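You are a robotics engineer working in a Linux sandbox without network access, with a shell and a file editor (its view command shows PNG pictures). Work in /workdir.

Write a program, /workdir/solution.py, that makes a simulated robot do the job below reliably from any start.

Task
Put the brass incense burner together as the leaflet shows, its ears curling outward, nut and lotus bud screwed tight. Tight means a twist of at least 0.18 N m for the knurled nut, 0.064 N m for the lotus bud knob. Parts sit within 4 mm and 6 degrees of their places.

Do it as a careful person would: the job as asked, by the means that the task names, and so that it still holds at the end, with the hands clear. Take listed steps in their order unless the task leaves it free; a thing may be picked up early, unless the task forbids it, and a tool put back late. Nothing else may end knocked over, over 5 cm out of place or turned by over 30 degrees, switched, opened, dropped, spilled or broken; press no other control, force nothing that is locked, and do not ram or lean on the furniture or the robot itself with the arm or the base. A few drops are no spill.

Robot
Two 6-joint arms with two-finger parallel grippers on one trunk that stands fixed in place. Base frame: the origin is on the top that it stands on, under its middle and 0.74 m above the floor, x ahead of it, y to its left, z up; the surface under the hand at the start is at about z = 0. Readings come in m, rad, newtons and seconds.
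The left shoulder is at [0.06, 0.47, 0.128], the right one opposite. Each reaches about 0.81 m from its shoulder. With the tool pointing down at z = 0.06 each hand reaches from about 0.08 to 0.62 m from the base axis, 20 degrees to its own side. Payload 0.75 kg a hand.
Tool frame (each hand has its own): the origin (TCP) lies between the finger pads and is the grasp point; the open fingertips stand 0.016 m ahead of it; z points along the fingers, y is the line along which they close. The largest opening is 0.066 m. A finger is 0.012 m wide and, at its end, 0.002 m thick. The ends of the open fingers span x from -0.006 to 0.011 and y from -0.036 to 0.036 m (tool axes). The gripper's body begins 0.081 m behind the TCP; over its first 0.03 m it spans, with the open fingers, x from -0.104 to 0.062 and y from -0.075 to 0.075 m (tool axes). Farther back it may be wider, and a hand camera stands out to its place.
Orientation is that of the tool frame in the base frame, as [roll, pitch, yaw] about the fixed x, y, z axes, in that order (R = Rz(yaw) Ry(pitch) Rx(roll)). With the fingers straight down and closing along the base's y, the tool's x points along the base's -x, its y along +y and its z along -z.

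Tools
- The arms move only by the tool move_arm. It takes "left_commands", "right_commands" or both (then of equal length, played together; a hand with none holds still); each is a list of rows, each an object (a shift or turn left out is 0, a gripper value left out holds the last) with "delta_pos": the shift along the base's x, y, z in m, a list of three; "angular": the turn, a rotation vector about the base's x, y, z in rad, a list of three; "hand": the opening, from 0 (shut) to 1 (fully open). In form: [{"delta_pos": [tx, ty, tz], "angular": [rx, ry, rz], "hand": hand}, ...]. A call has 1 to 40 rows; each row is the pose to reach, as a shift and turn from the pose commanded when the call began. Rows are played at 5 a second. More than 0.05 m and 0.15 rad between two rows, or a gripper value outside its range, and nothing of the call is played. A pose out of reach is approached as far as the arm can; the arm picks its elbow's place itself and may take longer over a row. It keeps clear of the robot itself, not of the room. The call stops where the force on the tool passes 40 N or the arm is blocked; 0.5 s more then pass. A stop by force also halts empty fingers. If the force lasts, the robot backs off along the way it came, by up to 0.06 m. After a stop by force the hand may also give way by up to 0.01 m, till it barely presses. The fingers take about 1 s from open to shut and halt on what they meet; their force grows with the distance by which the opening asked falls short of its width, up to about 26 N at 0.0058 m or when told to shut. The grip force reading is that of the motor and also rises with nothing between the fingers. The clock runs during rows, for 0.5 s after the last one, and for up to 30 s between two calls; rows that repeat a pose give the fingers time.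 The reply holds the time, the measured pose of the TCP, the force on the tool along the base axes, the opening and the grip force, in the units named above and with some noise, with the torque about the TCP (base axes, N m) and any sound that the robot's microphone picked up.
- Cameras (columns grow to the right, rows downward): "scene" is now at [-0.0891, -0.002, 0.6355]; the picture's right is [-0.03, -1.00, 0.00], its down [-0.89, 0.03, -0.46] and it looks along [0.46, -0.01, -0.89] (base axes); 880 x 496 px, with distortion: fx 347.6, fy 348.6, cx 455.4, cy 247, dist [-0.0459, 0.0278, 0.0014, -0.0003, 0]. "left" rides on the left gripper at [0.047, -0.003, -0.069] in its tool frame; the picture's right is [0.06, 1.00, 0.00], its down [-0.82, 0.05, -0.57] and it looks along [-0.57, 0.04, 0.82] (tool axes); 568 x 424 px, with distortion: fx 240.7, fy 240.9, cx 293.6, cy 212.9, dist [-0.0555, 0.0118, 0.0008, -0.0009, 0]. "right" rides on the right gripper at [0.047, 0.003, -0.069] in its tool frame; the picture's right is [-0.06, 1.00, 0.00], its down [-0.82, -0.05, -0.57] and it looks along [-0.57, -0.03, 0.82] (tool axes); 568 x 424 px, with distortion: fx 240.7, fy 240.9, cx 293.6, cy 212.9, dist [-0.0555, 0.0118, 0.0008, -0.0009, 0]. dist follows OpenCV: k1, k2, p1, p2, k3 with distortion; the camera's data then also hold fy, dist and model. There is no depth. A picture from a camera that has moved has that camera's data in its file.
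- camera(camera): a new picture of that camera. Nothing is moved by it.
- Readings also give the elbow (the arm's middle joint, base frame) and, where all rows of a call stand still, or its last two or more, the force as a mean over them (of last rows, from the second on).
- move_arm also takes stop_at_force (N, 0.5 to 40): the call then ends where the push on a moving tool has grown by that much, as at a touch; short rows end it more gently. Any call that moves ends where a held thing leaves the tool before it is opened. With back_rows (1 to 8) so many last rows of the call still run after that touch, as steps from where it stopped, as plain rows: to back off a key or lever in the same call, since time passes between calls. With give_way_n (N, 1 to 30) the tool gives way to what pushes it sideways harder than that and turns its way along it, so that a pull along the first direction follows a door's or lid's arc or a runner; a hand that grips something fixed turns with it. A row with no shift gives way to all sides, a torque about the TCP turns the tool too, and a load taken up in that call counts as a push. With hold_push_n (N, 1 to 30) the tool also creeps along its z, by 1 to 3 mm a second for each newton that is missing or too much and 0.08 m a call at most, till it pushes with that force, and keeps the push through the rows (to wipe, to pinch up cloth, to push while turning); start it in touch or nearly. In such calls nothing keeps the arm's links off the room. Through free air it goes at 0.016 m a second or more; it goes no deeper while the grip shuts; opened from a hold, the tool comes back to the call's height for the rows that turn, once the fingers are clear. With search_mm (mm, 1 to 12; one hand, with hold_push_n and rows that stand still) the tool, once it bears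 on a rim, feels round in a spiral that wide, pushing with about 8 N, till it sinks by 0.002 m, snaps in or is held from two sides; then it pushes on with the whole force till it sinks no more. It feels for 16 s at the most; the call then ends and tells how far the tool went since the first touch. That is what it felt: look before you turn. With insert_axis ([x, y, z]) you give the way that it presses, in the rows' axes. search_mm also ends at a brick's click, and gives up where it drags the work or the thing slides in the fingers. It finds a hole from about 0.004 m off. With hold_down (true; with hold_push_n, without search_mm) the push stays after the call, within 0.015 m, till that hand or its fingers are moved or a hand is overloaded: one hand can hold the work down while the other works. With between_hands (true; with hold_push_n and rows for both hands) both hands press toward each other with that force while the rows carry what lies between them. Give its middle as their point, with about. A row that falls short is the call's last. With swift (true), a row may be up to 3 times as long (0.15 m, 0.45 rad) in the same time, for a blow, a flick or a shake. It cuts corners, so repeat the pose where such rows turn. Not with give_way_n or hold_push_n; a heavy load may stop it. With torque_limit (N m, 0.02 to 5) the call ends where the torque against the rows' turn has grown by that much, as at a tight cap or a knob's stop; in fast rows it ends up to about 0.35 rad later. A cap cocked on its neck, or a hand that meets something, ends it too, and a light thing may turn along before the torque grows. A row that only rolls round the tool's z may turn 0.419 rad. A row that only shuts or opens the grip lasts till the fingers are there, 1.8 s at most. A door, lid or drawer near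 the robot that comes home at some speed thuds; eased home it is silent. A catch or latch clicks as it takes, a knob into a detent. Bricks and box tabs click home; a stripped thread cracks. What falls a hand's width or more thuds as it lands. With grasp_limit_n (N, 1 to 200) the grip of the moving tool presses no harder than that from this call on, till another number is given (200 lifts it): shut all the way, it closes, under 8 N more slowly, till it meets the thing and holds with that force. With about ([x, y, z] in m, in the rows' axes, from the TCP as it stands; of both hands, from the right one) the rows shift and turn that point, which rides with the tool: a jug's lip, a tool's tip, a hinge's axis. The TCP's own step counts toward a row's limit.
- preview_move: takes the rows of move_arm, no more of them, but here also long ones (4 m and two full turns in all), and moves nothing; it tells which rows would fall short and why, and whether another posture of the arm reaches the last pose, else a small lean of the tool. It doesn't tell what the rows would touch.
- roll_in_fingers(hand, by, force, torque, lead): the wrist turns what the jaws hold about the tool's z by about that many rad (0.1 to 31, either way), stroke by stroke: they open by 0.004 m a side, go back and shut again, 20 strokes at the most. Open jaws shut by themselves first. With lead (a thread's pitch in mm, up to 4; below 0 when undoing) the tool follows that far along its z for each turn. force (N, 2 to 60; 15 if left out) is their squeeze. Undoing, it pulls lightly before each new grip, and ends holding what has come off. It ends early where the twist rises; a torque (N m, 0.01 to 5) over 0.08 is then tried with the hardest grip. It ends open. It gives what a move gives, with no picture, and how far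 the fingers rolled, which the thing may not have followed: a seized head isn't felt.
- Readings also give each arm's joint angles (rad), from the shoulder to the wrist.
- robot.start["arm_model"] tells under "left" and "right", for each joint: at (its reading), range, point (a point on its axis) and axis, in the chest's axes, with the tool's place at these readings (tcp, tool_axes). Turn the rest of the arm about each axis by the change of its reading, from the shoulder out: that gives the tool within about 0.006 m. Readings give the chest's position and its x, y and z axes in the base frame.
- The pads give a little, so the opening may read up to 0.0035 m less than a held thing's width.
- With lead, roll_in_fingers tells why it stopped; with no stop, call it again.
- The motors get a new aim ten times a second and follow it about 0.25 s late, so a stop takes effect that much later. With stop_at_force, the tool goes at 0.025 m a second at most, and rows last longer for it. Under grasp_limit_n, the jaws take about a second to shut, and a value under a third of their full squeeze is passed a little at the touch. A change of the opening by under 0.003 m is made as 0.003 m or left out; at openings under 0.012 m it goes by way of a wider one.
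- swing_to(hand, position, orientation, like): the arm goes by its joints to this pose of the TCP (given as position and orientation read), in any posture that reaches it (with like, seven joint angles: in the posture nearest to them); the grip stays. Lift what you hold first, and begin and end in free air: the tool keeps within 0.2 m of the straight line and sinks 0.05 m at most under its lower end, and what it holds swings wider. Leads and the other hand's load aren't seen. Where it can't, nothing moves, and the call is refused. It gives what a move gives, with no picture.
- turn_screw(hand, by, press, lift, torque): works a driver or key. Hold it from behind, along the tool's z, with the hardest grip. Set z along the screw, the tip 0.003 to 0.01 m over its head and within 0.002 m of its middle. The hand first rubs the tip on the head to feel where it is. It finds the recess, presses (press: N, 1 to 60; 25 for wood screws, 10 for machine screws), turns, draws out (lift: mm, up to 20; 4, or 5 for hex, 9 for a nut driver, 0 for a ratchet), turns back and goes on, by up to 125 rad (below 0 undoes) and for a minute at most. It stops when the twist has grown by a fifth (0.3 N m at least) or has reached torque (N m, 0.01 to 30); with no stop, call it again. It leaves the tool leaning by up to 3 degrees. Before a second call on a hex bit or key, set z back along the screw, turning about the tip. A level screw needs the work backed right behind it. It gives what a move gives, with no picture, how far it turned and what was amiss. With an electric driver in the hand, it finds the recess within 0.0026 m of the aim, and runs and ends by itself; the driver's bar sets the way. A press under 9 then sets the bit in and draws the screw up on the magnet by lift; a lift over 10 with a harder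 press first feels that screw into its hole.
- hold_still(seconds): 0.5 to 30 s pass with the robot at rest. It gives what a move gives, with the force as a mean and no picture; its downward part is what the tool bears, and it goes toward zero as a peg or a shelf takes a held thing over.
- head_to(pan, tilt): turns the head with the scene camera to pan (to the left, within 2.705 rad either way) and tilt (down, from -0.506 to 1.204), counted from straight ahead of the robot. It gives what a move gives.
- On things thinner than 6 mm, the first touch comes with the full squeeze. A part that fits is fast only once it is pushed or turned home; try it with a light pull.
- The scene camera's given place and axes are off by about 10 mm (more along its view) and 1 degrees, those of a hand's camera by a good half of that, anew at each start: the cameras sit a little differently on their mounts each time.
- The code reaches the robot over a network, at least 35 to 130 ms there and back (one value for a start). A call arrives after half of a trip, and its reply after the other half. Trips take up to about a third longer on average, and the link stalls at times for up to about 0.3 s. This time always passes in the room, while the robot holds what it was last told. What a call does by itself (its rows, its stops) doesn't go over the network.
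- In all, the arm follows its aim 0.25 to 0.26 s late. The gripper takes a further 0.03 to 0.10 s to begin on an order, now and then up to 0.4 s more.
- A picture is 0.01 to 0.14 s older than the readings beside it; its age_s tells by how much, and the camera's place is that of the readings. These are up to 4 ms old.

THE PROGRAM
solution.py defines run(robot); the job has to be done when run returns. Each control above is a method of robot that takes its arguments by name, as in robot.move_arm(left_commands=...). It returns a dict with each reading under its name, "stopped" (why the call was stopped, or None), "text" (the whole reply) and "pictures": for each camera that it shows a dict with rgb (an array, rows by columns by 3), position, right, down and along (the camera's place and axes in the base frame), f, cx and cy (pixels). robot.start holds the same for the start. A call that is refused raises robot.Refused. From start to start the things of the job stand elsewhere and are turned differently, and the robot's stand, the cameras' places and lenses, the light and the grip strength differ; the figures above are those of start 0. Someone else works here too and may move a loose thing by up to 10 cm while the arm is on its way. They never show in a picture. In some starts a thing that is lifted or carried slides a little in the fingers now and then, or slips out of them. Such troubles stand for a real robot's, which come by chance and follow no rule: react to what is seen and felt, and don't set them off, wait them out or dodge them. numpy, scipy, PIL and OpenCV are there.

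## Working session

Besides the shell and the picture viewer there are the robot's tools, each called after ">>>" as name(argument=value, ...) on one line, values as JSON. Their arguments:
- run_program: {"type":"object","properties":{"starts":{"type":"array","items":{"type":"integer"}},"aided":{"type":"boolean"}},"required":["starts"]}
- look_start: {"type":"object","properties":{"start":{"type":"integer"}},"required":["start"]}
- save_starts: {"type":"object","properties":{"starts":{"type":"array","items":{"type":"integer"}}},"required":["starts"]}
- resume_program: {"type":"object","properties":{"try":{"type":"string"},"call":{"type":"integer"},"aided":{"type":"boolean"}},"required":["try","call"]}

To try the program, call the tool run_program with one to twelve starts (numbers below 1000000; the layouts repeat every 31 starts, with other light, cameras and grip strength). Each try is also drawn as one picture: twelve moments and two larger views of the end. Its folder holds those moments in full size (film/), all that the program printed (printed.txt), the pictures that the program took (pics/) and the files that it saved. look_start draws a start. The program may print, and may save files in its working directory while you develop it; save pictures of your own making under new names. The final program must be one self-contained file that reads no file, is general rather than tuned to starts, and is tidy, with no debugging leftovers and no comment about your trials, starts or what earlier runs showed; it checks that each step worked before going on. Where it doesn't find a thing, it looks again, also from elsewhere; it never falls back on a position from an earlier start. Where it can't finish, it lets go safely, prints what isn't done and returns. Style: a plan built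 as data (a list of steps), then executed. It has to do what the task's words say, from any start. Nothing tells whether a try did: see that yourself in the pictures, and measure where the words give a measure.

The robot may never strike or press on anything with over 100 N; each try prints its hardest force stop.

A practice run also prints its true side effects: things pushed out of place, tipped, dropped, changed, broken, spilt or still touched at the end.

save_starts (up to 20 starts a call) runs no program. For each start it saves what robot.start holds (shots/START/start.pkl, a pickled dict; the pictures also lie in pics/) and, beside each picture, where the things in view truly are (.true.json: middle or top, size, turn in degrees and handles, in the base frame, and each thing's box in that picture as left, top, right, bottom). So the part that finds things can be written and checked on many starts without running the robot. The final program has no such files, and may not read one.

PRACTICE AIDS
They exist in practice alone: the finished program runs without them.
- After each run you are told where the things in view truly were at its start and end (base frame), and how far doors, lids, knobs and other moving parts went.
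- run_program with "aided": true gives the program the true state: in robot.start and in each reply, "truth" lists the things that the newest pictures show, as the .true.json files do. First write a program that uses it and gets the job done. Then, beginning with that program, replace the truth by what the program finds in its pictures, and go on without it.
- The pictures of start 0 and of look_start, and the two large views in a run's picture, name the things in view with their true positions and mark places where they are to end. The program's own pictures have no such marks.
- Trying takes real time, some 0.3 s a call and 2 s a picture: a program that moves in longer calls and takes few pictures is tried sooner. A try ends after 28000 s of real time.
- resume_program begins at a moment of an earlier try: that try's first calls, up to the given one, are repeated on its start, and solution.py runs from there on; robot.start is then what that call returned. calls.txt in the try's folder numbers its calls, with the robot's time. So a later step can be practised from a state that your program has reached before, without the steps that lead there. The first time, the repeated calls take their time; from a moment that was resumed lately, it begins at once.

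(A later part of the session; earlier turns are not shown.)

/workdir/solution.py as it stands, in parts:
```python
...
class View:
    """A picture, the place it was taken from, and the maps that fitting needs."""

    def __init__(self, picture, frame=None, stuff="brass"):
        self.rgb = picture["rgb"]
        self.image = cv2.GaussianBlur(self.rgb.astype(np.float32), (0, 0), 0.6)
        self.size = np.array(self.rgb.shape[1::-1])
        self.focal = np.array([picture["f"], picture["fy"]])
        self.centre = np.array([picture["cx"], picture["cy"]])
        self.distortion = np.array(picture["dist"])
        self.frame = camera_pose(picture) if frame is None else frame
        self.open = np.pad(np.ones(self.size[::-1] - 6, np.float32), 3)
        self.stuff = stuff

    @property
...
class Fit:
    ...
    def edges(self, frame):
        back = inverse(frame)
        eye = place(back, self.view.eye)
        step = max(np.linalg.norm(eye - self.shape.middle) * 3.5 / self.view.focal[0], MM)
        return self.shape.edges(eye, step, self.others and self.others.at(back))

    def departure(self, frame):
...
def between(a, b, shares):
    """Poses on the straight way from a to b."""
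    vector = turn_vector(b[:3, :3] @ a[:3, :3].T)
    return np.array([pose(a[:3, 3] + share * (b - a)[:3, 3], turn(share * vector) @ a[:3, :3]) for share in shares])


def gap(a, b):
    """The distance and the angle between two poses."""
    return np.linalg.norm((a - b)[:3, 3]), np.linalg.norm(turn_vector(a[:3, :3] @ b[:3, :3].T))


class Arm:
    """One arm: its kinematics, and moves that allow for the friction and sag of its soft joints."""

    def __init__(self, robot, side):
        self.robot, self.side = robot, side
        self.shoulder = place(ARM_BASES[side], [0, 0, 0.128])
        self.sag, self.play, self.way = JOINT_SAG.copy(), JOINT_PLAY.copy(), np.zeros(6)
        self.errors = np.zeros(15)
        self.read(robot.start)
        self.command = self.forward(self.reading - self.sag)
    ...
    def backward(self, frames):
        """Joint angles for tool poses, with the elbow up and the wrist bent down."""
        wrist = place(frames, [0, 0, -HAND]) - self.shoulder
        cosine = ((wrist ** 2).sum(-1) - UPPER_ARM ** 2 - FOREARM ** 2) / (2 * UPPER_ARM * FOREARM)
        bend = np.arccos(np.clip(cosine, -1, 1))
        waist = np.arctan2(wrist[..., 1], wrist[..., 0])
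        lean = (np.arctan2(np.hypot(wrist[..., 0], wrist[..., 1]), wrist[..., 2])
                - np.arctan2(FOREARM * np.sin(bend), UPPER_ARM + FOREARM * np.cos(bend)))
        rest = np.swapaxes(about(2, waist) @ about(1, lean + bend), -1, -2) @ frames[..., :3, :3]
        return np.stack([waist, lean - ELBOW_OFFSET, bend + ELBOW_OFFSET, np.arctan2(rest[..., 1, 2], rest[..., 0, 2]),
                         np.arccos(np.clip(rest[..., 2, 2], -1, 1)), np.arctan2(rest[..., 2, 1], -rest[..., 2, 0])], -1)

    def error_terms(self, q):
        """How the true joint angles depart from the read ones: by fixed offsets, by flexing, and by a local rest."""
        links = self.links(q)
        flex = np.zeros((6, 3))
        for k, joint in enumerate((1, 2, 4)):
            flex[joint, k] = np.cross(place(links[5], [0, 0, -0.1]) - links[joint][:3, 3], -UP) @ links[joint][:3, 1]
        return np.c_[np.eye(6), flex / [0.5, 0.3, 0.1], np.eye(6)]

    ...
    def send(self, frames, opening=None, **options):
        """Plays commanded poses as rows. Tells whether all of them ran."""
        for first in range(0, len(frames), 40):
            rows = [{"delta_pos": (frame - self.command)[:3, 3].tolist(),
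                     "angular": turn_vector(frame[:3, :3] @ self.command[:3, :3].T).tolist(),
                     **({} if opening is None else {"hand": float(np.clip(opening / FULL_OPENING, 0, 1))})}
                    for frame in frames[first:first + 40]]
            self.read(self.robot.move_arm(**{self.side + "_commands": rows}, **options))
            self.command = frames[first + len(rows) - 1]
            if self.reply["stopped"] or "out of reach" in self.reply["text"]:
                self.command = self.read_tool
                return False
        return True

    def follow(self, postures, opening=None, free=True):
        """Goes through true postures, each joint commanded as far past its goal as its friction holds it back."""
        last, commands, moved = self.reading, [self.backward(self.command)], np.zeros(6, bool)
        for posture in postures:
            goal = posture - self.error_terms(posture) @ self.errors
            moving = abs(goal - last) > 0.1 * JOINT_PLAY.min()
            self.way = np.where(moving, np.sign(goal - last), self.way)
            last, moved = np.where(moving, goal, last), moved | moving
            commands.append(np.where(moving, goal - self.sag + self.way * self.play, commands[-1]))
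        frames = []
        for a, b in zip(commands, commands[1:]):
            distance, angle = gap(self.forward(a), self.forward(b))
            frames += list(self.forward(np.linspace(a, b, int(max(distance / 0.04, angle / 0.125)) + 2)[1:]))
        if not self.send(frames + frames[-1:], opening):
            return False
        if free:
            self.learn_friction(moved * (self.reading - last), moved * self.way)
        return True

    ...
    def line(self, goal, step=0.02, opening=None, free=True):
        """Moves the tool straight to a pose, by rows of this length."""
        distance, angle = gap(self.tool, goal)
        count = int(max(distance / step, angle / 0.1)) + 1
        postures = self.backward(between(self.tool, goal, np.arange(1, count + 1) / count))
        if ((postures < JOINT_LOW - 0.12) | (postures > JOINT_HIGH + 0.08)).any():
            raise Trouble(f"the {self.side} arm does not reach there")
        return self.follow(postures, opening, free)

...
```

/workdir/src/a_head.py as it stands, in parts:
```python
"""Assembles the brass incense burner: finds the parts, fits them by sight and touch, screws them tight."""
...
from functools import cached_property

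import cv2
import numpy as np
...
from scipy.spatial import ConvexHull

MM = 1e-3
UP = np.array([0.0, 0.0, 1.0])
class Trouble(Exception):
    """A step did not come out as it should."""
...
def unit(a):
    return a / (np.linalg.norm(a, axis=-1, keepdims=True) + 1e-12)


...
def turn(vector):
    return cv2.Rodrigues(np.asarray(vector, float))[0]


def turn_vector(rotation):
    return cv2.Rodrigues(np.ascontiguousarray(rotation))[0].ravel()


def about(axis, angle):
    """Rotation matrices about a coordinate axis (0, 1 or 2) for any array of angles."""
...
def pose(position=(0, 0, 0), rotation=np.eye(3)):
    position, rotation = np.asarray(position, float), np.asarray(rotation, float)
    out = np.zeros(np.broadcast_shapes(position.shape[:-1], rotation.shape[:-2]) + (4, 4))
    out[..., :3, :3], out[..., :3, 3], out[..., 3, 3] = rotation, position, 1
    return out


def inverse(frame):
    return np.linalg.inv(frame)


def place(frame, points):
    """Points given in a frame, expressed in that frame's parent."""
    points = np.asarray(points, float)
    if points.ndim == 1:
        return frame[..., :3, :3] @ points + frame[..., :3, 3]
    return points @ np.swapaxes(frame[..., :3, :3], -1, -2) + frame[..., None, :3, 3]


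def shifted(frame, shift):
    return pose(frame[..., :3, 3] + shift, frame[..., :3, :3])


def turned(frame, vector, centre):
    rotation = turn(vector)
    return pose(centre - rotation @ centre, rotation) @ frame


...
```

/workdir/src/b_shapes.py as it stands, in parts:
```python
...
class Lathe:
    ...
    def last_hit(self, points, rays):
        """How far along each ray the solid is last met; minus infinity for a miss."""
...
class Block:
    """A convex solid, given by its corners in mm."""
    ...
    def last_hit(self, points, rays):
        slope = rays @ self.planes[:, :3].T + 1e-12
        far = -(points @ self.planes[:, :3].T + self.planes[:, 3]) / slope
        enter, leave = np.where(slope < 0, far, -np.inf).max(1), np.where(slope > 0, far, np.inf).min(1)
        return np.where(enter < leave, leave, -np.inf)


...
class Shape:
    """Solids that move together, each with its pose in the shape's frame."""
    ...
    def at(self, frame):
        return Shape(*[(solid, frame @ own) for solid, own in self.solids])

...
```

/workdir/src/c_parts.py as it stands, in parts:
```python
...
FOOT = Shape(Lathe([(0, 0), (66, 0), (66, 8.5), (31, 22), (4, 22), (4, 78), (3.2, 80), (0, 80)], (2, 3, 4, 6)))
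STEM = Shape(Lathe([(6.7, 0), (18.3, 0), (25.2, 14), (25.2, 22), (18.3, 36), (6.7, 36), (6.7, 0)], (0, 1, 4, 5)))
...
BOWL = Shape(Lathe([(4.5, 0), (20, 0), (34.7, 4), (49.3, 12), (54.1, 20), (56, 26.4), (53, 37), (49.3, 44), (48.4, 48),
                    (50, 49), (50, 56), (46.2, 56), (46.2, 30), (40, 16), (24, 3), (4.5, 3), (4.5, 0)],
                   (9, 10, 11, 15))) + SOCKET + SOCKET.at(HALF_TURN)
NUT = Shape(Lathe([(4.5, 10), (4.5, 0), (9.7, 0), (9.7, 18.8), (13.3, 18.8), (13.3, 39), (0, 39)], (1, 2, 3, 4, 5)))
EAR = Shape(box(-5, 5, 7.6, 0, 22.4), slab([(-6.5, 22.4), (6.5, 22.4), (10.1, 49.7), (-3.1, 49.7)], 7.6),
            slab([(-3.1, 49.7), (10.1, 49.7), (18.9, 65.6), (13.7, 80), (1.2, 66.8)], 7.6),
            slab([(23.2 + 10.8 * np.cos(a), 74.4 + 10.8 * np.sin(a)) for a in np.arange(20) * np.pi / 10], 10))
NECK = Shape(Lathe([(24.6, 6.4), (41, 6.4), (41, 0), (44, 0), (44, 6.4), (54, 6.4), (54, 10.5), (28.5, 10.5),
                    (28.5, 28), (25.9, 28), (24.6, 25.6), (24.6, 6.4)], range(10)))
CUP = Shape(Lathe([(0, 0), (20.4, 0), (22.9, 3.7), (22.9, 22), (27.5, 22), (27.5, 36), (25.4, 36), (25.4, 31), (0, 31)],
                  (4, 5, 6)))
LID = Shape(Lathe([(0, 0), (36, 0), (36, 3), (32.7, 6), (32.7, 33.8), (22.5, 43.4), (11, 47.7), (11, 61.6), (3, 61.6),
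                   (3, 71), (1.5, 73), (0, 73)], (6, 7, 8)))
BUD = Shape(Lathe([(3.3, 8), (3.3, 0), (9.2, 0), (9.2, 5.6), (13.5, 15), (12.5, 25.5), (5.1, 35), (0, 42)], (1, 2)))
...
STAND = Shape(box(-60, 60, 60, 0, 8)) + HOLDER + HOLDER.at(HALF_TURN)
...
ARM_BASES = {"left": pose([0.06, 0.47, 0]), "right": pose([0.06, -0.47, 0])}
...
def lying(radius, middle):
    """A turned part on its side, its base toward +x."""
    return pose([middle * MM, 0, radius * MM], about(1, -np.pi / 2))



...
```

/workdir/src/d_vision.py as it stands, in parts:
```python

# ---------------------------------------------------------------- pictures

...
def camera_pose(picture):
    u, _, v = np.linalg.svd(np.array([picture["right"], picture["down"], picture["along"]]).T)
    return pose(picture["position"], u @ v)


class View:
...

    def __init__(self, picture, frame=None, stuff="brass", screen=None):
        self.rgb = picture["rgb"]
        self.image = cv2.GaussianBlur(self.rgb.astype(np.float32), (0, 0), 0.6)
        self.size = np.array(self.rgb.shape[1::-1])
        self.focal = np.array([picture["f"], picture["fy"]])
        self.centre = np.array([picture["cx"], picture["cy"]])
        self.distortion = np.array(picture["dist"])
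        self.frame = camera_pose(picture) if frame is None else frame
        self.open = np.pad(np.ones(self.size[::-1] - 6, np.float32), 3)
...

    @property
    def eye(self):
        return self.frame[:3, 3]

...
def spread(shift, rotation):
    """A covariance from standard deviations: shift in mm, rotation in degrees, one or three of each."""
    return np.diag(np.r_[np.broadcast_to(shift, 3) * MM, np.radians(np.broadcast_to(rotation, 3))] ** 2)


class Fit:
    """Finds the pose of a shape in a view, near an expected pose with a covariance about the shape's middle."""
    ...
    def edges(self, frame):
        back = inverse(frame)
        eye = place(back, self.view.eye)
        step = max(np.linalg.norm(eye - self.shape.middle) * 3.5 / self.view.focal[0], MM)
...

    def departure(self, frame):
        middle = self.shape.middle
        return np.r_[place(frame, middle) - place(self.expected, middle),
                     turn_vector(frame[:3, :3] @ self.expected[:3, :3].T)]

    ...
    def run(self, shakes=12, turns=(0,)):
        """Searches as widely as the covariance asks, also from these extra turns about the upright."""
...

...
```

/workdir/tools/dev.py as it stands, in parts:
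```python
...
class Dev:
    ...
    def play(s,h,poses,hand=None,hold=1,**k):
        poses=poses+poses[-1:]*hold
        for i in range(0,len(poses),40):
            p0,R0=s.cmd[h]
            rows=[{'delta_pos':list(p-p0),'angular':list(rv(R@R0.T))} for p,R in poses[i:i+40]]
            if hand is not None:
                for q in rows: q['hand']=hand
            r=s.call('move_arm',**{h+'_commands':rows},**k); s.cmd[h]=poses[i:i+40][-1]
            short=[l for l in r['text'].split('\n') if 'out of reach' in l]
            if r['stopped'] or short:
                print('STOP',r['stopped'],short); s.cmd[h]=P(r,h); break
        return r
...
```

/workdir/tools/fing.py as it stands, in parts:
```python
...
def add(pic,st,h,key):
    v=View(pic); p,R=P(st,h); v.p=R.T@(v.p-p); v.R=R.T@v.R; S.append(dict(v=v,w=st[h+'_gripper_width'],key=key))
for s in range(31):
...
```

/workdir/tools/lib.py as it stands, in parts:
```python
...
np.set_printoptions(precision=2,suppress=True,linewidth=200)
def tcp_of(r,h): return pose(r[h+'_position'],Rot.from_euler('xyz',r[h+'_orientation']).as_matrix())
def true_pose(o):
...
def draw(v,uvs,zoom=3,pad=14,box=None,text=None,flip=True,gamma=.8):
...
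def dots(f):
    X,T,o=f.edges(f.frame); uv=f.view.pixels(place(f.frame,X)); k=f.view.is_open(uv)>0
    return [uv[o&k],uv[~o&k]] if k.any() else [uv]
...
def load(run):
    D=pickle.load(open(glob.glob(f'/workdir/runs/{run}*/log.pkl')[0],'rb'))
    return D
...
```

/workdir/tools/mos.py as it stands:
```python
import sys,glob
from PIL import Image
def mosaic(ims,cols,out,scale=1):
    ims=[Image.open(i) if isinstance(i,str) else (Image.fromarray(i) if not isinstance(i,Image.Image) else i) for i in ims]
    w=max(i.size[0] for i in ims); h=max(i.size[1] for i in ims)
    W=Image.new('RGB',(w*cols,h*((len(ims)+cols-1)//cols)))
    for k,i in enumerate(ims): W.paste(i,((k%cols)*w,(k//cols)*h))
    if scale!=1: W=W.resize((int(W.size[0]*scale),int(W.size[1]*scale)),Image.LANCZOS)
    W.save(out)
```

```bash
cd /workdir
cat > src/f_belief.py <<'E'

# ---------------------------------------------------------------- what is known, and how well

def cross_matrix(a):
    return np.cross(np.eye(3), a)


class Belief:
    """One Kalman filter over the errors of both arms, their cameras and all things."""

    def __init__(self):
        self.covariance, self.members = np.zeros((0, 0)), []

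    def enrol(self, member, covariance):
        first = len(self.covariance)
        self.covariance = block_diag(self.covariance, covariance)
        self.members.append(member)
        return slice(first, len(self.covariance))

    def columns(self, slot, slope):
        out = np.zeros((6, len(self.covariance)))
        out[:, slot] = slope
        return out

    def loosen(self, slot, covariance, keep=1.0):
        """Keeps a share of what is known about these errors, and adds new doubt."""
        self.covariance[slot] *= keep
        self.covariance[:, slot] *= keep
        self.covariance[slot, slot] += covariance

    def doubt(self, slope):
        return slope @ self.covariance @ slope.T

    def surprise(self, slope, departure, noise):
        return departure @ np.linalg.solve(self.doubt(slope) + noise, departure)

    def update(self, slope, departure, noise):
        gain = self.covariance @ slope.T @ np.linalg.inv(self.doubt(slope) + noise)
        self.covariance -= gain @ slope @ self.covariance
        self.covariance = (self.covariance + self.covariance.T) / 2
        for member in self.members:
            member.correct(gain[member.slot] @ departure)


class Body:
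    """Something with an uncertain pose that rides on a parent: an arm, another body, or None for the table."""

    def __init__(self, belief):
        self.belief, self.slot = belief, belief.enrol(self, np.zeros((6, 6)))
        self.parent = self.local = None

    def put(self, parent, local, covariance):
        self.parent, self.local = parent, local
        self.belief.loosen(self.slot, covariance, keep=0)

    @property
    def ground(self):
        return self.parent.frame if self.parent else np.eye(4)

    @property
    def frame(self):
        return self.ground @ self.local

    @property
    def pivot(self):
        return np.zeros(3) if isinstance(self.parent, Arm) else self.local[:3, 3]

    def own_slope(self, point):
        axes, lever = self.ground[:3, :3], point - place(self.ground, self.pivot)
        return np.block([[axes, -cross_matrix(lever) @ axes], [0 * axes, axes]])

    def slope(self, point):
        """How all errors shift a point that rides with the body, and turn it."""
        return self.belief.columns(self.slot, self.own_slope(point)) + (self.parent.slope(point) if self.parent else 0)

    def correct(self, change):
        if self.local is not None:
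            self.local = shifted(turned(self.local, change[3:], self.pivot), change[:3])
E
rm src/f_arm.py
cat > src/g_arm.py <<'E'

# ---------------------------------------------------------------- the arms

UPPER_ARM, FOREARM, HAND, ELBOW_OFFSET = 0.30588, 0.2999, 0.1997, 0.196
JOINT_LOW = np.array([-3.0, -1.7, 0.42, -2.7, 0.25, -2.95])
JOINT_HIGH = np.array([3.0, 1.2, 2.92, 2.7, 2.1, 2.95])
JOINT_SAG = np.array([0, 25, 10, 0, 0, 0]) * 1e-3
JOINT_PLAY = np.array([4, 19, 7, 3, 3, 3]) * 1e-3
JOINT_DOUBT = np.r_[[25] * 6, 15, 15, 20, [4] * 6] * 1e-3
FULL_OPENING = 0.066


def between(a, b, shares):
    """Poses on the straight way from a to b."""
    vector = turn_vector(b[:3, :3] @ a[:3, :3].T)
    return np.array([pose(a[:3, 3] + share * (b - a)[:3, 3], turn(share * vector) @ a[:3, :3]) for share in shares])


def gap(a, b):
    """The distance and the angle between two poses."""
    return np.linalg.norm((a - b)[:3, 3]), np.linalg.norm(turn_vector(a[:3, :3] @ b[:3, :3].T))


class Arm:
    """One arm: its kinematics, and moves that allow for the friction and sag of its soft joints."""

    def __init__(self, robot, side, belief):
        self.robot, self.side, self.belief = robot, side, belief
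        self.shoulder = place(ARM_BASES[side], [0, 0, 0.128])
        self.errors, self.slot = np.zeros(15), belief.enrol(self, np.diag(JOINT_DOUBT ** 2))
        self.sag, self.play, self.way = JOINT_SAG.copy(), JOINT_PLAY.copy(), np.zeros(6)
        self.friction_doubt = np.array([np.diag([0.012, 0.3 * play]) ** 2 for play in JOINT_PLAY])
        self.reading = self.load = None
        self.read(robot.start)
        self.command, self.learnt_at = self.forward(self.reading - self.sag), self.reading
        self.mount = inverse(self.read_tool) @ camera_pose(robot.start["pictures"][side])
        self.camera = Body(belief)
        self.camera.put(self, self.mount, spread(5, 0.5))

    def links(self, q):
        """The frames at the six joints; the last is the tool's."""
        frame, out = pose(self.shoulder), []
        upper = UPPER_ARM * about(1, ELBOW_OFFSET)[:, 2]
        for k, (axis, length) in enumerate([(2, 0 * UP), (1, 0 * UP), (1, upper), (2, FOREARM * UP), (1, 0 * UP), (2, HAND * UP)]):
            frame = frame @ pose(length, about(axis, q[..., k]))
            out.append(frame)
        return out

    def forward(self, q):
        return self.links(q)[-1]

    def backward(self, frames):
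        """Joint angles for tool poses, with the elbow up and the wrist bent down."""
        wrist = place(frames, [0, 0, -HAND]) - self.shoulder
        cosine = ((wrist ** 2).sum(-1) - UPPER_ARM ** 2 - FOREARM ** 2) / (2 * UPPER_ARM * FOREARM)
        bend = np.arccos(np.clip(cosine, -1, 1))
        waist = np.arctan2(wrist[..., 1], wrist[..., 0])
        lean = (np.arctan2(np.hypot(wrist[..., 0], wrist[..., 1]), wrist[..., 2])
                - np.arctan2(FOREARM * np.sin(bend), UPPER_ARM + FOREARM * np.cos(bend)))
        rest = np.swapaxes(about(2, waist) @ about(1, lean + bend), -1, -2) @ frames[..., :3, :3]
        return np.stack([waist, lean - ELBOW_OFFSET, bend + ELBOW_OFFSET, np.arctan2(rest[..., 1, 2], rest[..., 0, 2]),
                         np.arccos(np.clip(rest[..., 2, 2], -1, 1)), np.arctan2(rest[..., 2, 1], -rest[..., 2, 0])], -1)

    def error_terms(self, q):
        """How the true joint angles depart from the read ones: by fixed offsets, by flexing, and by a local rest."""
        links = self.links(q)
        flex = np.zeros((6, 3))
        for k, joint in enumerate((1, 2, 4)):
            flex[joint, k] = np.cross(place(links[5], [0, 0, -0.1]) - links[joint][:3, 3], -UP) @ links[joint][:3, 1]
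        return np.c_[np.eye(6), flex / [0.5, 0.3, 0.1], np.eye(6)]

    def slope(self, point):
        """How all errors shift a point that rides with the tool, and turn it."""
        axes = [(frame[:3, axis], frame[:3, 3]) for frame, axis in zip(self.links(self.posture), (2, 1, 1, 2, 1, 2))]
        by_joint = np.array([np.r_[np.cross(axis, point - at), axis] for axis, at in axes]).T
        return self.belief.columns(self.slot, by_joint @ self.error_terms(self.reading))

    def correct(self, change):
        self.errors = self.errors + change

    def unsettle(self, keep):
        """Forgets a share of the local errors, as after a move or a change of load."""
        self.errors[9:] *= keep
        self.belief.loosen(slice(self.slot.start + 9, self.slot.stop), np.diag(JOINT_DOUBT[9:] ** 2) * (1 - keep ** 2), keep)

    @property
    def posture(self):
        return self.reading + self.error_terms(self.reading) @ self.errors

    @property
    def frame(self):
        return self.forward(self.posture)

    def note(self, read_tool):
        before, self.read_tool, self.reading = self.reading, read_tool, self.backward(read_tool)
        if before is not None:
            self.unsettle(np.exp(-np.linalg.norm(self.reading - before) / 1.5))

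    def read(self, reply):
        roll, pitch, yaw = reply[self.side + "_orientation"]
        self.note(pose(reply[self.side + "_position"], about(2, yaw) @ about(1, pitch) @ about(0, roll)))
        self.width, self.reply = reply[self.side + "_gripper_width"], reply

    def view(self, stuff="brass"):
        picture = self.robot.camera(camera=self.side)["pictures"][self.side]
        self.note(camera_pose(picture) @ inverse(self.mount))
        return View(picture, self.camera.frame, stuff, fingers(self.width).at(self.frame) if stuff == "brass" else None)

    def send(self, frames, opening=None, **options):
        """Plays commanded poses as rows. Tells whether all of them ran."""
        for first in range(0, len(frames), 40):
            rows = [{"delta_pos": (frame - self.command)[:3, 3].tolist(),
                     "angular": turn_vector(frame[:3, :3] @ self.command[:3, :3].T).tolist(),
                     **({} if opening is None else {"hand": float(np.clip(opening / FULL_OPENING, 0, 1))})}
                    for frame in frames[first:first + 40]]
            self.read(self.robot.move_arm(**{self.side + "_commands": rows}, **options))
            self.command = frames[first + len(rows) - 1]
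            if self.reply["stopped"] or "out of reach" in self.reply["text"]:
                self.command = self.read_tool
                return False
        return True

    def follow(self, postures, opening=None, free=True):
        """Goes through true postures, each joint commanded as far past its goal as its friction holds it back."""
        last, commands, moved = self.reading, [self.backward(self.command)], np.zeros(6, bool)
        for posture in postures:
            goal = posture - self.error_terms(posture) @ self.errors
            moving = abs(goal - last) > 0.001
            self.way = np.where(moving, np.sign(goal - last), self.way)
            last, moved = np.where(moving, goal, last), moved | moving
            commands.append(np.where(moving, goal - self.sag + self.way * self.play, commands[-1]))
        frames = []
        for a, b in zip(commands, commands[1:]):
            distance, angle = gap(self.forward(a), self.forward(b))
            frames += list(self.forward(np.linspace(a, b, int(max(distance / 0.04, angle / 0.125)) + 2)[1:]))
        if not self.send(frames + frames[-1:], opening):
            raise Trouble(f"the {self.side} arm was stopped: {self.reply['stopped'] or 'out of reach'}")
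        if free:
            self.learn_friction(self.reading - last, moved * self.way)

    def learn_friction(self, miss, way):
        """A small Kalman filter per joint for its sag and for the half width of its friction."""
        travel, self.learnt_at = np.linalg.norm(self.reading - self.learnt_at), self.reading
        self.friction_doubt[:, 0, 0] += (0.3 * JOINT_PLAY + 0.002) ** 2 * (min(travel, 1) + 0.03)
        self.friction_doubt[:, 1, 1] += (0.1 * JOINT_PLAY) ** 2 * (min(travel, 1) + 0.03)
        slope = np.c_[abs(way), -way]
        shared = np.einsum("jab,jb->ja", self.friction_doubt, slope)
        gain = shared / ((shared * slope).sum(1) + 0.002 ** 2)[:, None]
        self.friction_doubt -= gain[:, :, None] * shared[:, None]
        self.sag, self.play = self.sag + gain[:, 0] * miss, np.maximum(self.play + gain[:, 1] * miss, 0)

    def line(self, goal, step=0.02, opening=None, free=True):
        """Moves the tool straight to a pose, by rows of this length."""
        distance, angle = gap(self.frame, goal)
        count = int(max(distance / step, angle / 0.1)) + 1
        postures = self.backward(between(self.frame, goal, np.arange(1, count + 1) / count))
        if ((postures < JOINT_LOW - 0.12) | (postures > JOINT_HIGH + 0.08)).any():
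            raise Trouble(f"the {self.side} arm does not reach there")
        self.follow(postures, opening, free)

    def settle(self, goal, within=MM, step=0.02):
        """Moves to a pose in free air, and corrects until the tool is over it."""
        for _ in range(4):
            self.line(goal, step)
            if np.linalg.norm((self.frame - goal)[:3, 3] * [1, 1, 0.4]) < within:
                return

    def open_to(self, opening, **options):
        self.send([self.command] * 2, opening, **options)
E
python - <<'E'
import re
p='/workdir/src/a_head.py'; s=open(p).read()
s=s.replace("from functools import cached_property\n","from dataclasses import dataclass\nfrom functools import cached_property\n").replace("from scipy.spatial","from scipy.linalg import block_diag\nfrom scipy.spatial")
open(p,'w').write(s)
p='/workdir/src/d_vision.py'; s=open(p).read()
s=s.replace('frame=None, stuff="brass"):','frame=None, stuff="brass", screen=None):').replace("        self.stuff = stuff\n","        self.stuff, self.screen = stuff, screen\n")
s=s.replace('''"""A picture, the place it was taken from, and the maps that fitting needs."""''','''"""A picture, the place it was taken from, what screens it, and the maps that fitting needs."""''')
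s=s.replace('''        return self.shape.edges(eye, step, self.others and self.others.at(back))
''','''        edges = self.shape.edges(eye, step, self.others and self.others.at(back))
        if self.view.screen:
            points = place(frame, edges[0])
            seen = self.view.screen.last_hit(points, unit(self.view.eye - points)) < 0
            edges = [values[seen] for values in edges]
        return edges
''')
s+='''
    def evidence(self):
        """The departure from the expected pose that the picture alone speaks for, and its covariance."""
        information = np.linalg.inv(self.covariance)
        noise = np.linalg.inv(information - 0.999 * self.belief)
        return noise @ information @ self.departure(self.frame), noise
'''
open(p,'w').write(s)
E
cat >> src/c_parts.py <<'E'


def fingers(opening):
    """Both fingers in the tool's frame, drawn a little too large."""
    corners = np.array([(10, -0.5, 17.5), (-2, -0.5, 17.5), (10, 3, 17.5), (-2, 3, 17.5), (-18, 3, -30), (18, 3, -30),
                        (18, 20, -25), (-18, 20, -25), (23, 30, -50), (-26, 6, -55), (-26, 32, -55), (23, 6, -50)])
    return Shape(*[Block((corners + [0, opening / 2 / MM, 0]) * [1, side, 1]) for side in (1, -1)])


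class FingerOutline:
    """The fingers' outline as their own camera sees it."""
    middle = np.zeros(3)

    def __init__(self, opening):
        corners = np.array([(16.96, 17.96, -25), (8.74, -0.32, 16.54), (-0.82, -0.85, 15.21), (-16.98, 3.55, -30)]) * MM
        shares = [np.linspace(0, 0.96, 30), np.linspace(0.15, 0.85, 12), np.linspace(0.04, 1, 30)]
        runs = list(zip(corners + [0, opening / 2, 0], np.diff(corners, axis=0), shares))
        points = np.concatenate([start + np.outer(share, run) for start, run, share in runs])
        tangents = np.concatenate([np.tile(unit(run), (len(share), 1)) for _, run, share in runs])
        self.points, self.tangents = np.r_[points, points * [1, -1, 1]], np.r_[-tangents, tangents * [1, -1, 1]]

    def edges(self, *_):
        return self.points, self.tangents, np.ones(len(self.points), bool)
E
cat > /tmp/tf.py <<'E'
import sys; sys.path.insert(0,'/workdir/tools')
from lib import *
ims=[];A=[]
for s in range(31):
    st=pickle.load(open(f'/workdir/shots/{s}/start.pkl','rb'))
    for h in('left','right'):
        v=View(st['pictures'][h],stuff='robot'); T=tcp_of(st,h)
        t=time.time(); f=Fit(v,FingerOutline(st[h+'_gripper_width']),T,spread(6,.5)).run()
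        d,N=f.evidence(); R=T[:3,:3]
        A.append(np.r_[f.quality,R.T@f.departure(f.frame)[:3]*1e3,np.degrees(R.T@f.departure(f.frame)[3:]),np.sqrt(np.diag(f.covariance))[:3]*1e3,time.time()-t])
        if len(ims)<6 or f.quality<.5: ims.append(draw(v,dots(f),.7,box=(0,100,568,424),text=f'{s}{h} {f.quality:.2f}'))
A=np.array(A); print(A[:,0]); print(A.mean(0),A.std(0),abs(A).max(0),sep='\n')
mosaic(ims[:12],3,'/workdir/view/a.png')
E
OMP_NUM_THREADS=1 python /tmp/tf.py
```

```text
[0.69 0.68 0.72 0.75 0.57 0.35 0.73 0.68 0.79 0.81 0.74 0.8  0.77 0.74 0.84 0.78 0.76 0.68 0.69 0.77 0.76 0.67 0.77 0.71 0.74 0.77 0.67 0.57 0.64 0.78 0.72 0.58 0.77 0.53 0.78 0.79 0.73 0.64 0.69
 0.75 0.71 0.56 0.77 0.74 0.83 0.81 0.65 0.6  0.65 0.7  0.83 0.76 0.76 0.77 0.77 0.76 0.88 0.8  0.78 0.77 0.69 0.57]
[ 0.72  0.08 -0.57 -0.29  0.05  0.01 -0.05  0.06  0.08  0.14  0.13]
[0.09 5.52 3.45 5.83 0.31 0.3  0.38 0.01 0.02 0.02 0.01]
[ 0.88 14.58 10.89 15.06  0.72  1.    0.81  0.08  0.19  0.2   0.18]
```

View /workdir/view/a.png

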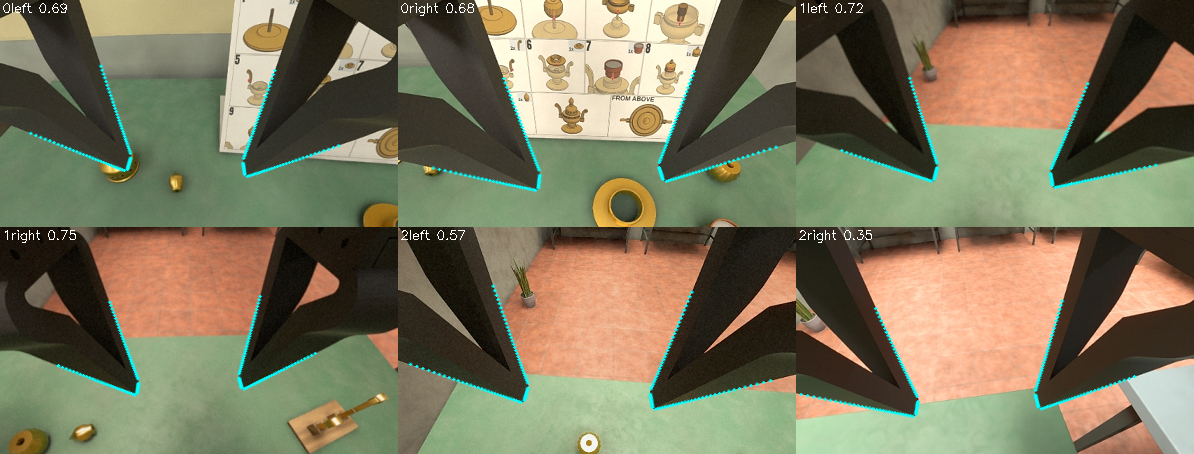

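```bash
cd /workdir; cat > src/h_grips.py <<'E'

# ---------------------------------------------------------------- how each part lies and is held

def tool_at(position, yaw, pitch=0.0):
    """The tool pointing down, or by pitch toward yaw; it closes across that direction."""
    return pose(position, about(2, yaw) @ about(1, np.pi - pitch))


@dataclass
class Grip:
    frame: np.ndarray
    width: float
    opening: float
    cost: float


def grips(point, width, pitches, yaws=(0,), depth=8, aside=2, room=26, cost=0.0, best=0):
    """Grips that put a point of the part (mm) between the pads, this far ahead of the TCP and beside it."""
    return [Grip(tool_at(np.array(point) * MM, np.radians(yaw), np.radians(pitch)) @ pose([-aside * MM, 0, -depth * MM]),
                 width * MM, min((width + room) * MM, FULL_OPENING), cost + min(abs(pitch - best) / 45, 1) ** 2)
            for yaw in yaws for pitch in pitches]


def rim_grips():
    return [Grip(pose(rotation=about(2, np.radians(angle))) @ grip.frame, grip.width, grip.opening, grip.cost)
            for angle in (45, 68, 90, 112, 135) for grip in grips((48.1, 0, 51), 3.8, (-25, 0, 25), (90, -90), room=24)]


class Kind:
    """A sort of part: its shape, its symmetry, the ways it can lie on the table, and its grips."""

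    def __init__(self, shape, symmetry, grip_list, rests=(np.eye(4),), fallen=()):
        self.shape, self.grips, self.rests, self.fallen = shape, grip_list, list(rests), list(fallen)
        self.round = symmetry > 2
        self.spins = pose(rotation=about(2, np.arange(symmetry) * 2 * np.pi / symmetry))

    def yaws(self, rest, count):
        """The turns about the upright that make a difference to this way of lying."""
        return np.arange(1 if self.round and abs(rest[2, 2]) > 0.99 else count) * 2 * np.pi / count


LEANS = (-30, -15, 0, 15, 30, 45)
SIDEWAYS = (-90, -46, -40, 45, 51, 57, 90)
KINDS = {
    "foot": Kind(FOOT, 16, grips((0, 0, 62), 8, LEANS, room=30)),
    "bowl": Kind(BOWL, 2, rim_grips()),
    "stand": Kind(STAND, 2, []),
    "neck": Kind(NECK, 16, grips((0, 0, 21), 57, LEANS)),
    "lid": Kind(LID, 16, grips((0, 0, 57), 22, LEANS)),
    "cup": Kind(CUP, 16, grips((0, 0, 32), 55, LEANS[:-1])),
    "stem": Kind(STEM, 16, grips((0, 0, 18), 50.4, LEANS, depth=5)),
    "nut": Kind(NUT, 16, grips((0, 0, 29), 26.6, [0], depth=5, aside=0) + grips((0, 0, 28), 26.6, SIDEWAYS, depth=9),
                [lying(13.3, 19.5), np.eye(4)]),
    "bud": Kind(BUD, 16, grips((0, 0, 18), 27, [0], depth=4, aside=0) + grips((0, 0, 19), 27, SIDEWAYS, depth=9),
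                [lying(13.3, 21), np.eye(4)]),
    "ear": Kind(EAR, 1, grips((2, 0, 38), 7.6, LEANS, depth=6) + grips((2, 0, 38), 7.6, LEANS, [180], depth=6, cost=1.5), []),
}


class Thing(Body):
    def __init__(self, belief, name):
        super().__init__(belief)
        self.name, self.kind = name, KINDS[name.split()[-1]]
        self.shape, self.grip, self.seated, self.inspected = self.kind.shape, None, False, False

    @property
    def middle(self):
        return place(self.frame, self.shape.middle)

    @property
    def solid(self):
        return self.shape.at(self.frame)
E
cat > src/i_plan.py <<'E'

# ---------------------------------------------------------------- keeping clear, and choosing grips and ways

FINGER_POINTS = np.array([(x, side * y, z) for z, x0, x1, thick in ((15, -3, 9, 3), (-5, -10, 14, 8), (-30, -18, 20, 18), (-58, -27, 28, 28))
                          for x in (x0, x1) for y in (0, thick) for side in (1, -1)]) * MM
FINGER_SIDES = np.tile([[0, 0.5, 0], [0, -0.5, 0]], (len(FINGER_POINTS) // 2, 1))
HAND_POINTS = np.array([(x, y, -81) for x in (-35, 40) for y in (-75, -38, 0, 38, 75)]
                       + [(x, y, -111) for x in (-35, 40) for y in (-75, 75)] + [(0, -75, -81), (0, 75, -81)]
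                       + [(x, y, z) for y in (-25, 25) for x, z in ((-70, -85), (-104, -85), (-115, -125), (58, -60), (62, -81),
                                                                   (62, -110), (40, -160), (-60, -160), (30, -210), (-30, -210))]) * MM
ROBOT_COLUMNS = np.array([(0, 0, 0.05, 0.06), *[(x, 0, 0.04, 0.8) for x in (0, -0.05, -0.1)],
                          *[(x, y, radius, top) for y in (-0.47, 0.47)
                            for x, radius, top in ((0.06, 0.112, 0.008), (0.06, 0.08, 0.16), (-0.08, 0.08, 0.05))]])
SPOTS = np.array([(x, y, 0) for x in np.arange(0.0, 0.5, 0.025) for y in np.arange(-0.45, 0.451, 0.025)])
BACK_OFF = 0.06
HOP_COST = 3.0


def columns_of(shape):
    """Upright cylinders (x, y, radius, top) that cover a shape."""
    found = []
    for hull in shape.hulls:
        centre = (hull.min(0) + hull.max(0))[:2] / 2
        found.append((*centre, max(np.linalg.norm(hull[:, :2] - centre, axis=1).max(), 0.012), hull[:, 2].max()))
    kept = []
    for x, y, radius, top in sorted(found, key=lambda column: -column[2] - column[3]):
        if not any(np.hypot(x - a, y - b) + radius < r + 5 * MM and top < t + 3 * MM for a, b, r, t in kept):
            kept.append((x, y, radius, top))
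    return np.array(kept)


def clearance(points, columns):
    """For each set of points, its least distance from the columns."""
    least = np.full(points.shape[:-2], np.inf)
    for x, y, radius, top in columns:
        distance = np.maximum(np.hypot(points[..., 0] - x, points[..., 1] - y) - radius, points[..., 2] - top)
        least = np.minimum(least, distance.min(-1))
    return least


def arm_clearance(arm, postures, opening, columns, touchable=()):
    """How far hand and forearm keep from table and columns; the fingers may go among the touchable ones."""
    links = arm.links(postures)
    hand = place(links[5], HAND_POINTS)
    tips = place(links[5], FINGER_POINTS + FINGER_SIDES * np.asarray(opening)[..., None, None])
    forearm = place(links[3], np.outer([0, -0.07, -0.14, -0.21, -0.28], UP))
    return np.min([clearance(hand, [*columns, *touchable]), hand[..., 2].min(-1) + 3 * MM, clearance(tips, columns) + 4 * MM,
                   3 * tips[..., 2].min(-1) + 8 * MM, clearance(forearm, [*columns, *touchable]) - 0.03], 0)


def tight_cost(room):
    return np.where(room < 6 * MM, np.inf, (np.maximum(0.03 - room, 0) / 0.012) ** 2)


def posture_cost(q):
    margin = np.minimum(q - JOINT_LOW, JOINT_HIGH - q)
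    cost = (np.maximum(1 - margin / [0.2, 0.2, 0.6, 0.5, 0.3, 0.4], 0) ** 2).sum(-1) + 0.03 * q[..., 5] ** 2 + 0.15 * q[..., 3] ** 2
    return np.where(margin.min(-1) < 0.04, np.inf, cost)


def backed_off(tools, distance=BACK_OFF):
    """Where the hand waits before it takes a thing, and after it has let go."""
    return shifted(tools, unit(UP - tools[..., :3, 2]) * distance)


class Planner:
    """Chooses arm, grip and, where one grip cannot do it all, the places to set a thing down on the way."""

    def __init__(self, arms, thing, columns, touchable):
        self.arms, self.thing, self.columns, self.touchable = arms, thing, columns, touchable
        self.grips = thing.kind.grips + ([thing.grip] if thing.grip else [])

    def options(self, frames, lift, allowed=True, touchable=None):
        """Each way to hold the thing in these poses: which pose, which arm and grip, the thing's frame, the cost."""
        held = np.array([grip.frame for grip in self.grips])
        opening, extra = np.array([(grip.opening, grip.cost) for grip in self.grips]).T
        spun = frames[:, None] @ self.thing.kind.spins
        upward = np.einsum("sni,gij->sngj", spun[..., 2, :3], held[:, :3, :3])
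        state, spin, grip = np.nonzero((upward[..., 2] < -0.5) & (abs(upward[..., 1]) < 0.2) & allowed)
        tools, found = spun[state, spin] @ held[grip], []
        for k, arm in enumerate(self.arms):
            postures = arm.backward(np.array([tools, backed_off(tools), shifted(tools, lift * UP)]))
            cost = posture_cost(postures).max(0) + extra[grip]
            ok = np.isfinite(cost)
            columns = self.columns if touchable is not None else [*self.columns, *self.touchable]
            cost[ok] += tight_cost(arm_clearance(arm, postures[0, ok], opening[grip[ok]], columns,
                                                 () if touchable is None else touchable))
            ok = np.isfinite(cost)
            found.append((state[ok], k * len(held) + grip[ok], spun[state[ok], spin[ok]], cost[ok]))
        return [np.concatenate(values) for values in zip(*found)]

    def rests(self):
        """Poses on free spots of the table, and what each costs."""
        shape, kind = self.thing.shape, self.thing.kind
        lies = [pose(rotation=about(2, yaw)) @ rest for rest in kind.rests for yaw in kind.yaws(rest, 8)]
        if not lies:
            return np.zeros((0, 4, 4)), np.zeros(0)
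        size = max(np.linalg.norm(place(lie, shape.corners)[:, :2], axis=1).max() for lie in lies)
        room = clearance(SPOTS[:, None], [*self.columns, *self.touchable]) - size
        room = np.minimum(room, clearance(SPOTS[:, None] - UP, [*self.columns, *self.touchable]) - size)
        cost = tight_cost(room - 6 * MM) + 2 * abs(SPOTS[:, 1]) + 8 * np.maximum(0.06 - room, 0)
        spots = np.argsort(cost)[:min(np.isfinite(cost).sum(), 1200 // len(lies))]
        return (pose(SPOTS[spots])[:, None] @ np.array(lies)).reshape(-1, 4, 4), np.repeat(cost[spots], len(lies))

    def choose(self, goals, costs, lift, allowed, shunned=()):
        """The next move as (cost, arm, grip, the thing's frame now, its frame after, whether that is a goal)."""
        count = len(self.arms) * len(self.grips)
        if self.thing.grip:
            holds = np.array([self.arms.index(self.thing.parent) * len(self.grips) + len(self.grips) - 1])
            starts, start_costs = self.thing.frame[None], np.zeros(1)
        else:
            support = self.touchable if self.thing.parent and self.thing.parent.name != "stand" else None
            _, holds, starts, start_costs = self.options(self.thing.frame[None], 0.04, touchable=support)
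            for arm, tool in shunned:
                tools = starts @ np.array([grip.frame for grip in self.grips])[holds % len(self.grips)]
                start_costs += 5 * (abs(tools - tool).max((1, 2)) < 0.3) * (holds // len(self.grips) == self.arms.index(arm))
        state, hold, ends, cost = self.options(goals, lift, np.array([allowed(grip) for grip in self.grips]), self.touchable)
        cost, final = cost + costs[state], len(cost)

        def cheapest(index, values, size):
            out = np.full(size, np.inf)
            np.minimum.at(out, index, values)
            return out

        onward = cheapest(hold, cost, count)
        if not (start_costs + onward[holds] < 2 * HOP_COST).any():
            frames, rest_costs = self.rests()
            if len(frames):
                rest, rest_hold, rest_ends, rest_cost = self.options(frames, 0.04)
                for _ in range(3):
                    taken = np.where(self.thing.grip is None or rest_hold % len(self.grips) < len(self.grips) - 1, rest_cost, np.inf)
                    via = rest_cost + (cheapest(rest, taken + onward[rest_hold], len(frames)) + rest_costs + HOP_COST)[rest]
                    onward = np.minimum(onward, cheapest(rest_hold, via, count))
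                hold, ends, cost = np.r_[hold, rest_hold], np.r_[ends, rest_ends], np.r_[cost, via]
        total = start_costs + onward[holds]
        if not np.isfinite(total).any():
            raise Trouble(f"no way to bring the {self.thing.name} to its place")
        first = total.argmin()
        last = np.where(hold == holds[first], cost, np.inf).argmin()
        arm, grip = divmod(holds[first], len(self.grips))
        return total[first], self.arms[arm], self.grips[grip], starts[first], ends[last], last < final
E
cat > /tmp/tp.py <<'E'
import sys; sys.path.insert(0,'/workdir/tools')
from lib import *
for s in range(31):
    T=json.load(open(f'/workdir/shots/{s}/pics/000_scene.true.json'))['things']
    P={o['name'].split()[-1]:np.array(o['centre'][:2]) for o in T}
    sh={h:ARM_BASES[h][:2,3] for h in ARM_BASES}
    b=min(sh,key=lambda h:np.linalg.norm(P['stand']-sh[h])); o='left' if b=='right' else 'right'
    d=lambda n,h:np.linalg.norm(P[n]-sh[h])
    print(s,b[0],'foot',P['foot'],'d %.2f/%.2f'%(d('foot',b),d('foot',o)),'stand %.2f/%.2f'%(d('stand',b),d('stand',o)),' '.join('%s %.2f/%.2f(%.2f)'%(n[:2],d(n,b),d(n,o),np.linalg.norm(P[n]-P['foot'])) for n in('nut','knob','lid')))
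E
OMP_NUM_THREADS=1 python /tmp/tp.py
```

```text
0 l foot [ 0.18 -0.05] d 0.53/0.44 stand 0.19/0.82 nu 0.71/0.24(0.21) kn 0.50/0.71(0.30) li 0.45/0.82(0.41)
1 r foot [0.23 0.05] d 0.55/0.45 stand 0.32/0.88 nu 0.65/0.32(0.14) kn 0.63/0.49(0.13) li 0.33/0.61(0.24)
2 r foot [0.21 0.1 ] d 0.59/0.40 stand 0.29/0.79 nu 0.81/0.13(0.30) kn 0.49/0.57(0.17) li 0.20/0.74(0.40)
3 l foot [ 0.29 -0.05] d 0.57/0.48 stand 0.37/0.72 nu 0.47/0.50(0.13) kn 0.60/0.34(0.24) li 0.45/0.76(0.28)
4 l foot [ 0.16 -0.04] d 0.52/0.44 stand 0.18/0.84 nu 0.53/0.56(0.18) kn 0.81/0.30(0.29) li 0.38/0.76(0.34)
5 l foot [ 0.28 -0.04] d 0.56/0.48 stand 0.21/0.74 nu 0.58/0.37(0.17) kn 0.64/0.60(0.19) li 0.47/0.77(0.30)
6 l foot [ 0.18 -0.09] d 0.58/0.40 stand 0.28/0.88 nu 0.85/0.26(0.28) kn 0.71/0.53(0.27) li 0.42/0.68(0.28)
7 l foot [ 0.27 -0.08] d 0.58/0.45 stand 0.22/0.83 nu 0.47/0.49(0.14) kn 0.48/0.77(0.32) li 0.46/0.59(0.15)
8 l foot [ 0.41 -0.14] d 0.71/0.48 stand 0.31/0.72 nu 0.77/0.17(0.41) kn 0.55/0.42(0.24) li 0.48/0.82(0.39)
9 r foot [0.24 0.04] d 0.55/0.46 stand 0.17/0.82 nu 0.71/0.45(0.18) kn 0.61/0.33(0.21) li 0.28/0.69(0.37)
10 l foot [ 0.24 -0.05] d 0.55/0.46 stand 0.20/0.92 nu 0.53/0.41(0.16) kn 0.74/0.24(0.22) li 0.37/0.75(0.29)
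11 l foot [ 0.38 -0.05] d 0.62/0.53 stand 0.28/0.68 nu 0.71/0.28(0.26) kn 0.80/0.21(0.32) li 0.47/0.63(0.16)
12 r foot [0.19 0.05] d 0.54/0.44 stand 0.18/0.84 nu 0.84/0.20(0.30) kn 0.68/0.30(0.15) li 0.35/0.62(0.31)
13 l foot [ 0.28 -0.04] d 0.56/0.48 stand 0.30/0.73 nu 0.71/0.36(0.15) kn 0.41/0.63(0.17) li 0.43/0.75(0.27)
14 r foot [0.13 0.05] d 0.52/0.43 stand 0.24/0.91 nu 0.81/0.14(0.29) kn 0.55/0.46(0.12) li 0.27/0.71(0.34)
15 l foot [0.22 0.12] d 0.39/0.61 stand 0.27/0.91 nu 0.44/0.50(0.17) kn 0.61/0.61(0.26) li 0.44/0.75(0.20)
16 r foot [0.26 0.07] d 0.58/0.44 stand 0.24/0.84 nu 0.79/0.20(0.25) kn 0.68/0.31(0.13) li 0.36/0.59(0.24)
17 l foot [0.32 0.06] d 0.49/0.59 stand 0.28/0.93 nu 0.88/0.25(0.44) kn 0.41/0.54(0.22) li 0.41/0.78(0.18)
18 l foot [0.25 0.11] d 0.41/0.61 stand 0.23/0.98 nu 0.49/0.45(0.20) kn 0.31/0.77(0.17) li 0.41/0.80(0.22)
19 l foot [0.27 0.04] d 0.48/0.55 stand 0.16/0.85 nu 0.57/0.44(0.12) kn 0.35/0.64(0.13) li 0.30/0.93(0.38)
20 l foot [0.14 0.01] d 0.47/0.49 stand 0.27/0.86 nu 0.70/0.41(0.26) kn 0.52/0.56(0.18) li 0.43/0.64(0.20)
21 r foot [0.15 0.1 ] d 0.58/0.38 stand 0.22/0.85 nu 0.79/0.42(0.30) kn 0.58/0.48(0.17) li 0.29/0.66(0.33)
22 l foot [ 0.27 -0.11] d 0.62/0.42 stand 0.22/0.81 nu 0.76/0.31(0.15) kn 0.34/0.63(0.28) li 0.82/0.45(0.23)
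23 r foot [0.28 0.13] d 0.64/0.41 stand 0.21/0.84 nu 0.78/0.27(0.15) kn 0.44/0.56(0.20) li 0.37/0.59(0.41)
24 l foot [0.2  0.02] d 0.47/0.51 stand 0.15/0.94 nu 0.36/0.66(0.15) kn 0.46/0.63(0.15) li 0.27/0.78(0.27)
25 l foot [ 0.15 -0.02] d 0.49/0.46 stand 0.18/0.85 nu 0.65/0.32(0.16) kn 0.81/0.30(0.32) li 0.47/0.72(0.31)
26 r foot [0.24 0.06] d 0.56/0.45 stand 0.25/0.79 nu 0.77/0.24(0.23) kn 0.43/0.56(0.13) li 0.43/0.65(0.20)
27 l foot [ 0.2  -0.07] d 0.55/0.43 stand 0.23/0.82 nu 0.84/0.25(0.29) kn 0.86/0.33(0.32) li 0.44/0.69(0.27)
28 l foot [ 0.3  -0.07] d 0.59/0.47 stand 0.21/0.87 nu 0.58/0.38(0.17) kn 0.43/0.71(0.25) li 0.58/0.66(0.20)
29 l foot [ 0.16 -0.05] d 0.53/0.43 stand 0.16/0.92 nu 0.67/0.27(0.20) kn 0.43/0.69(0.28) li 0.42/0.83(0.42)
30 r foot [ 0.14 -0.23] d 0.25/0.70 stand 0.37/0.79 nu 0.74/0.31(0.49) kn 0.65/0.37(0.40) li 0.52/0.44(0.27)
```

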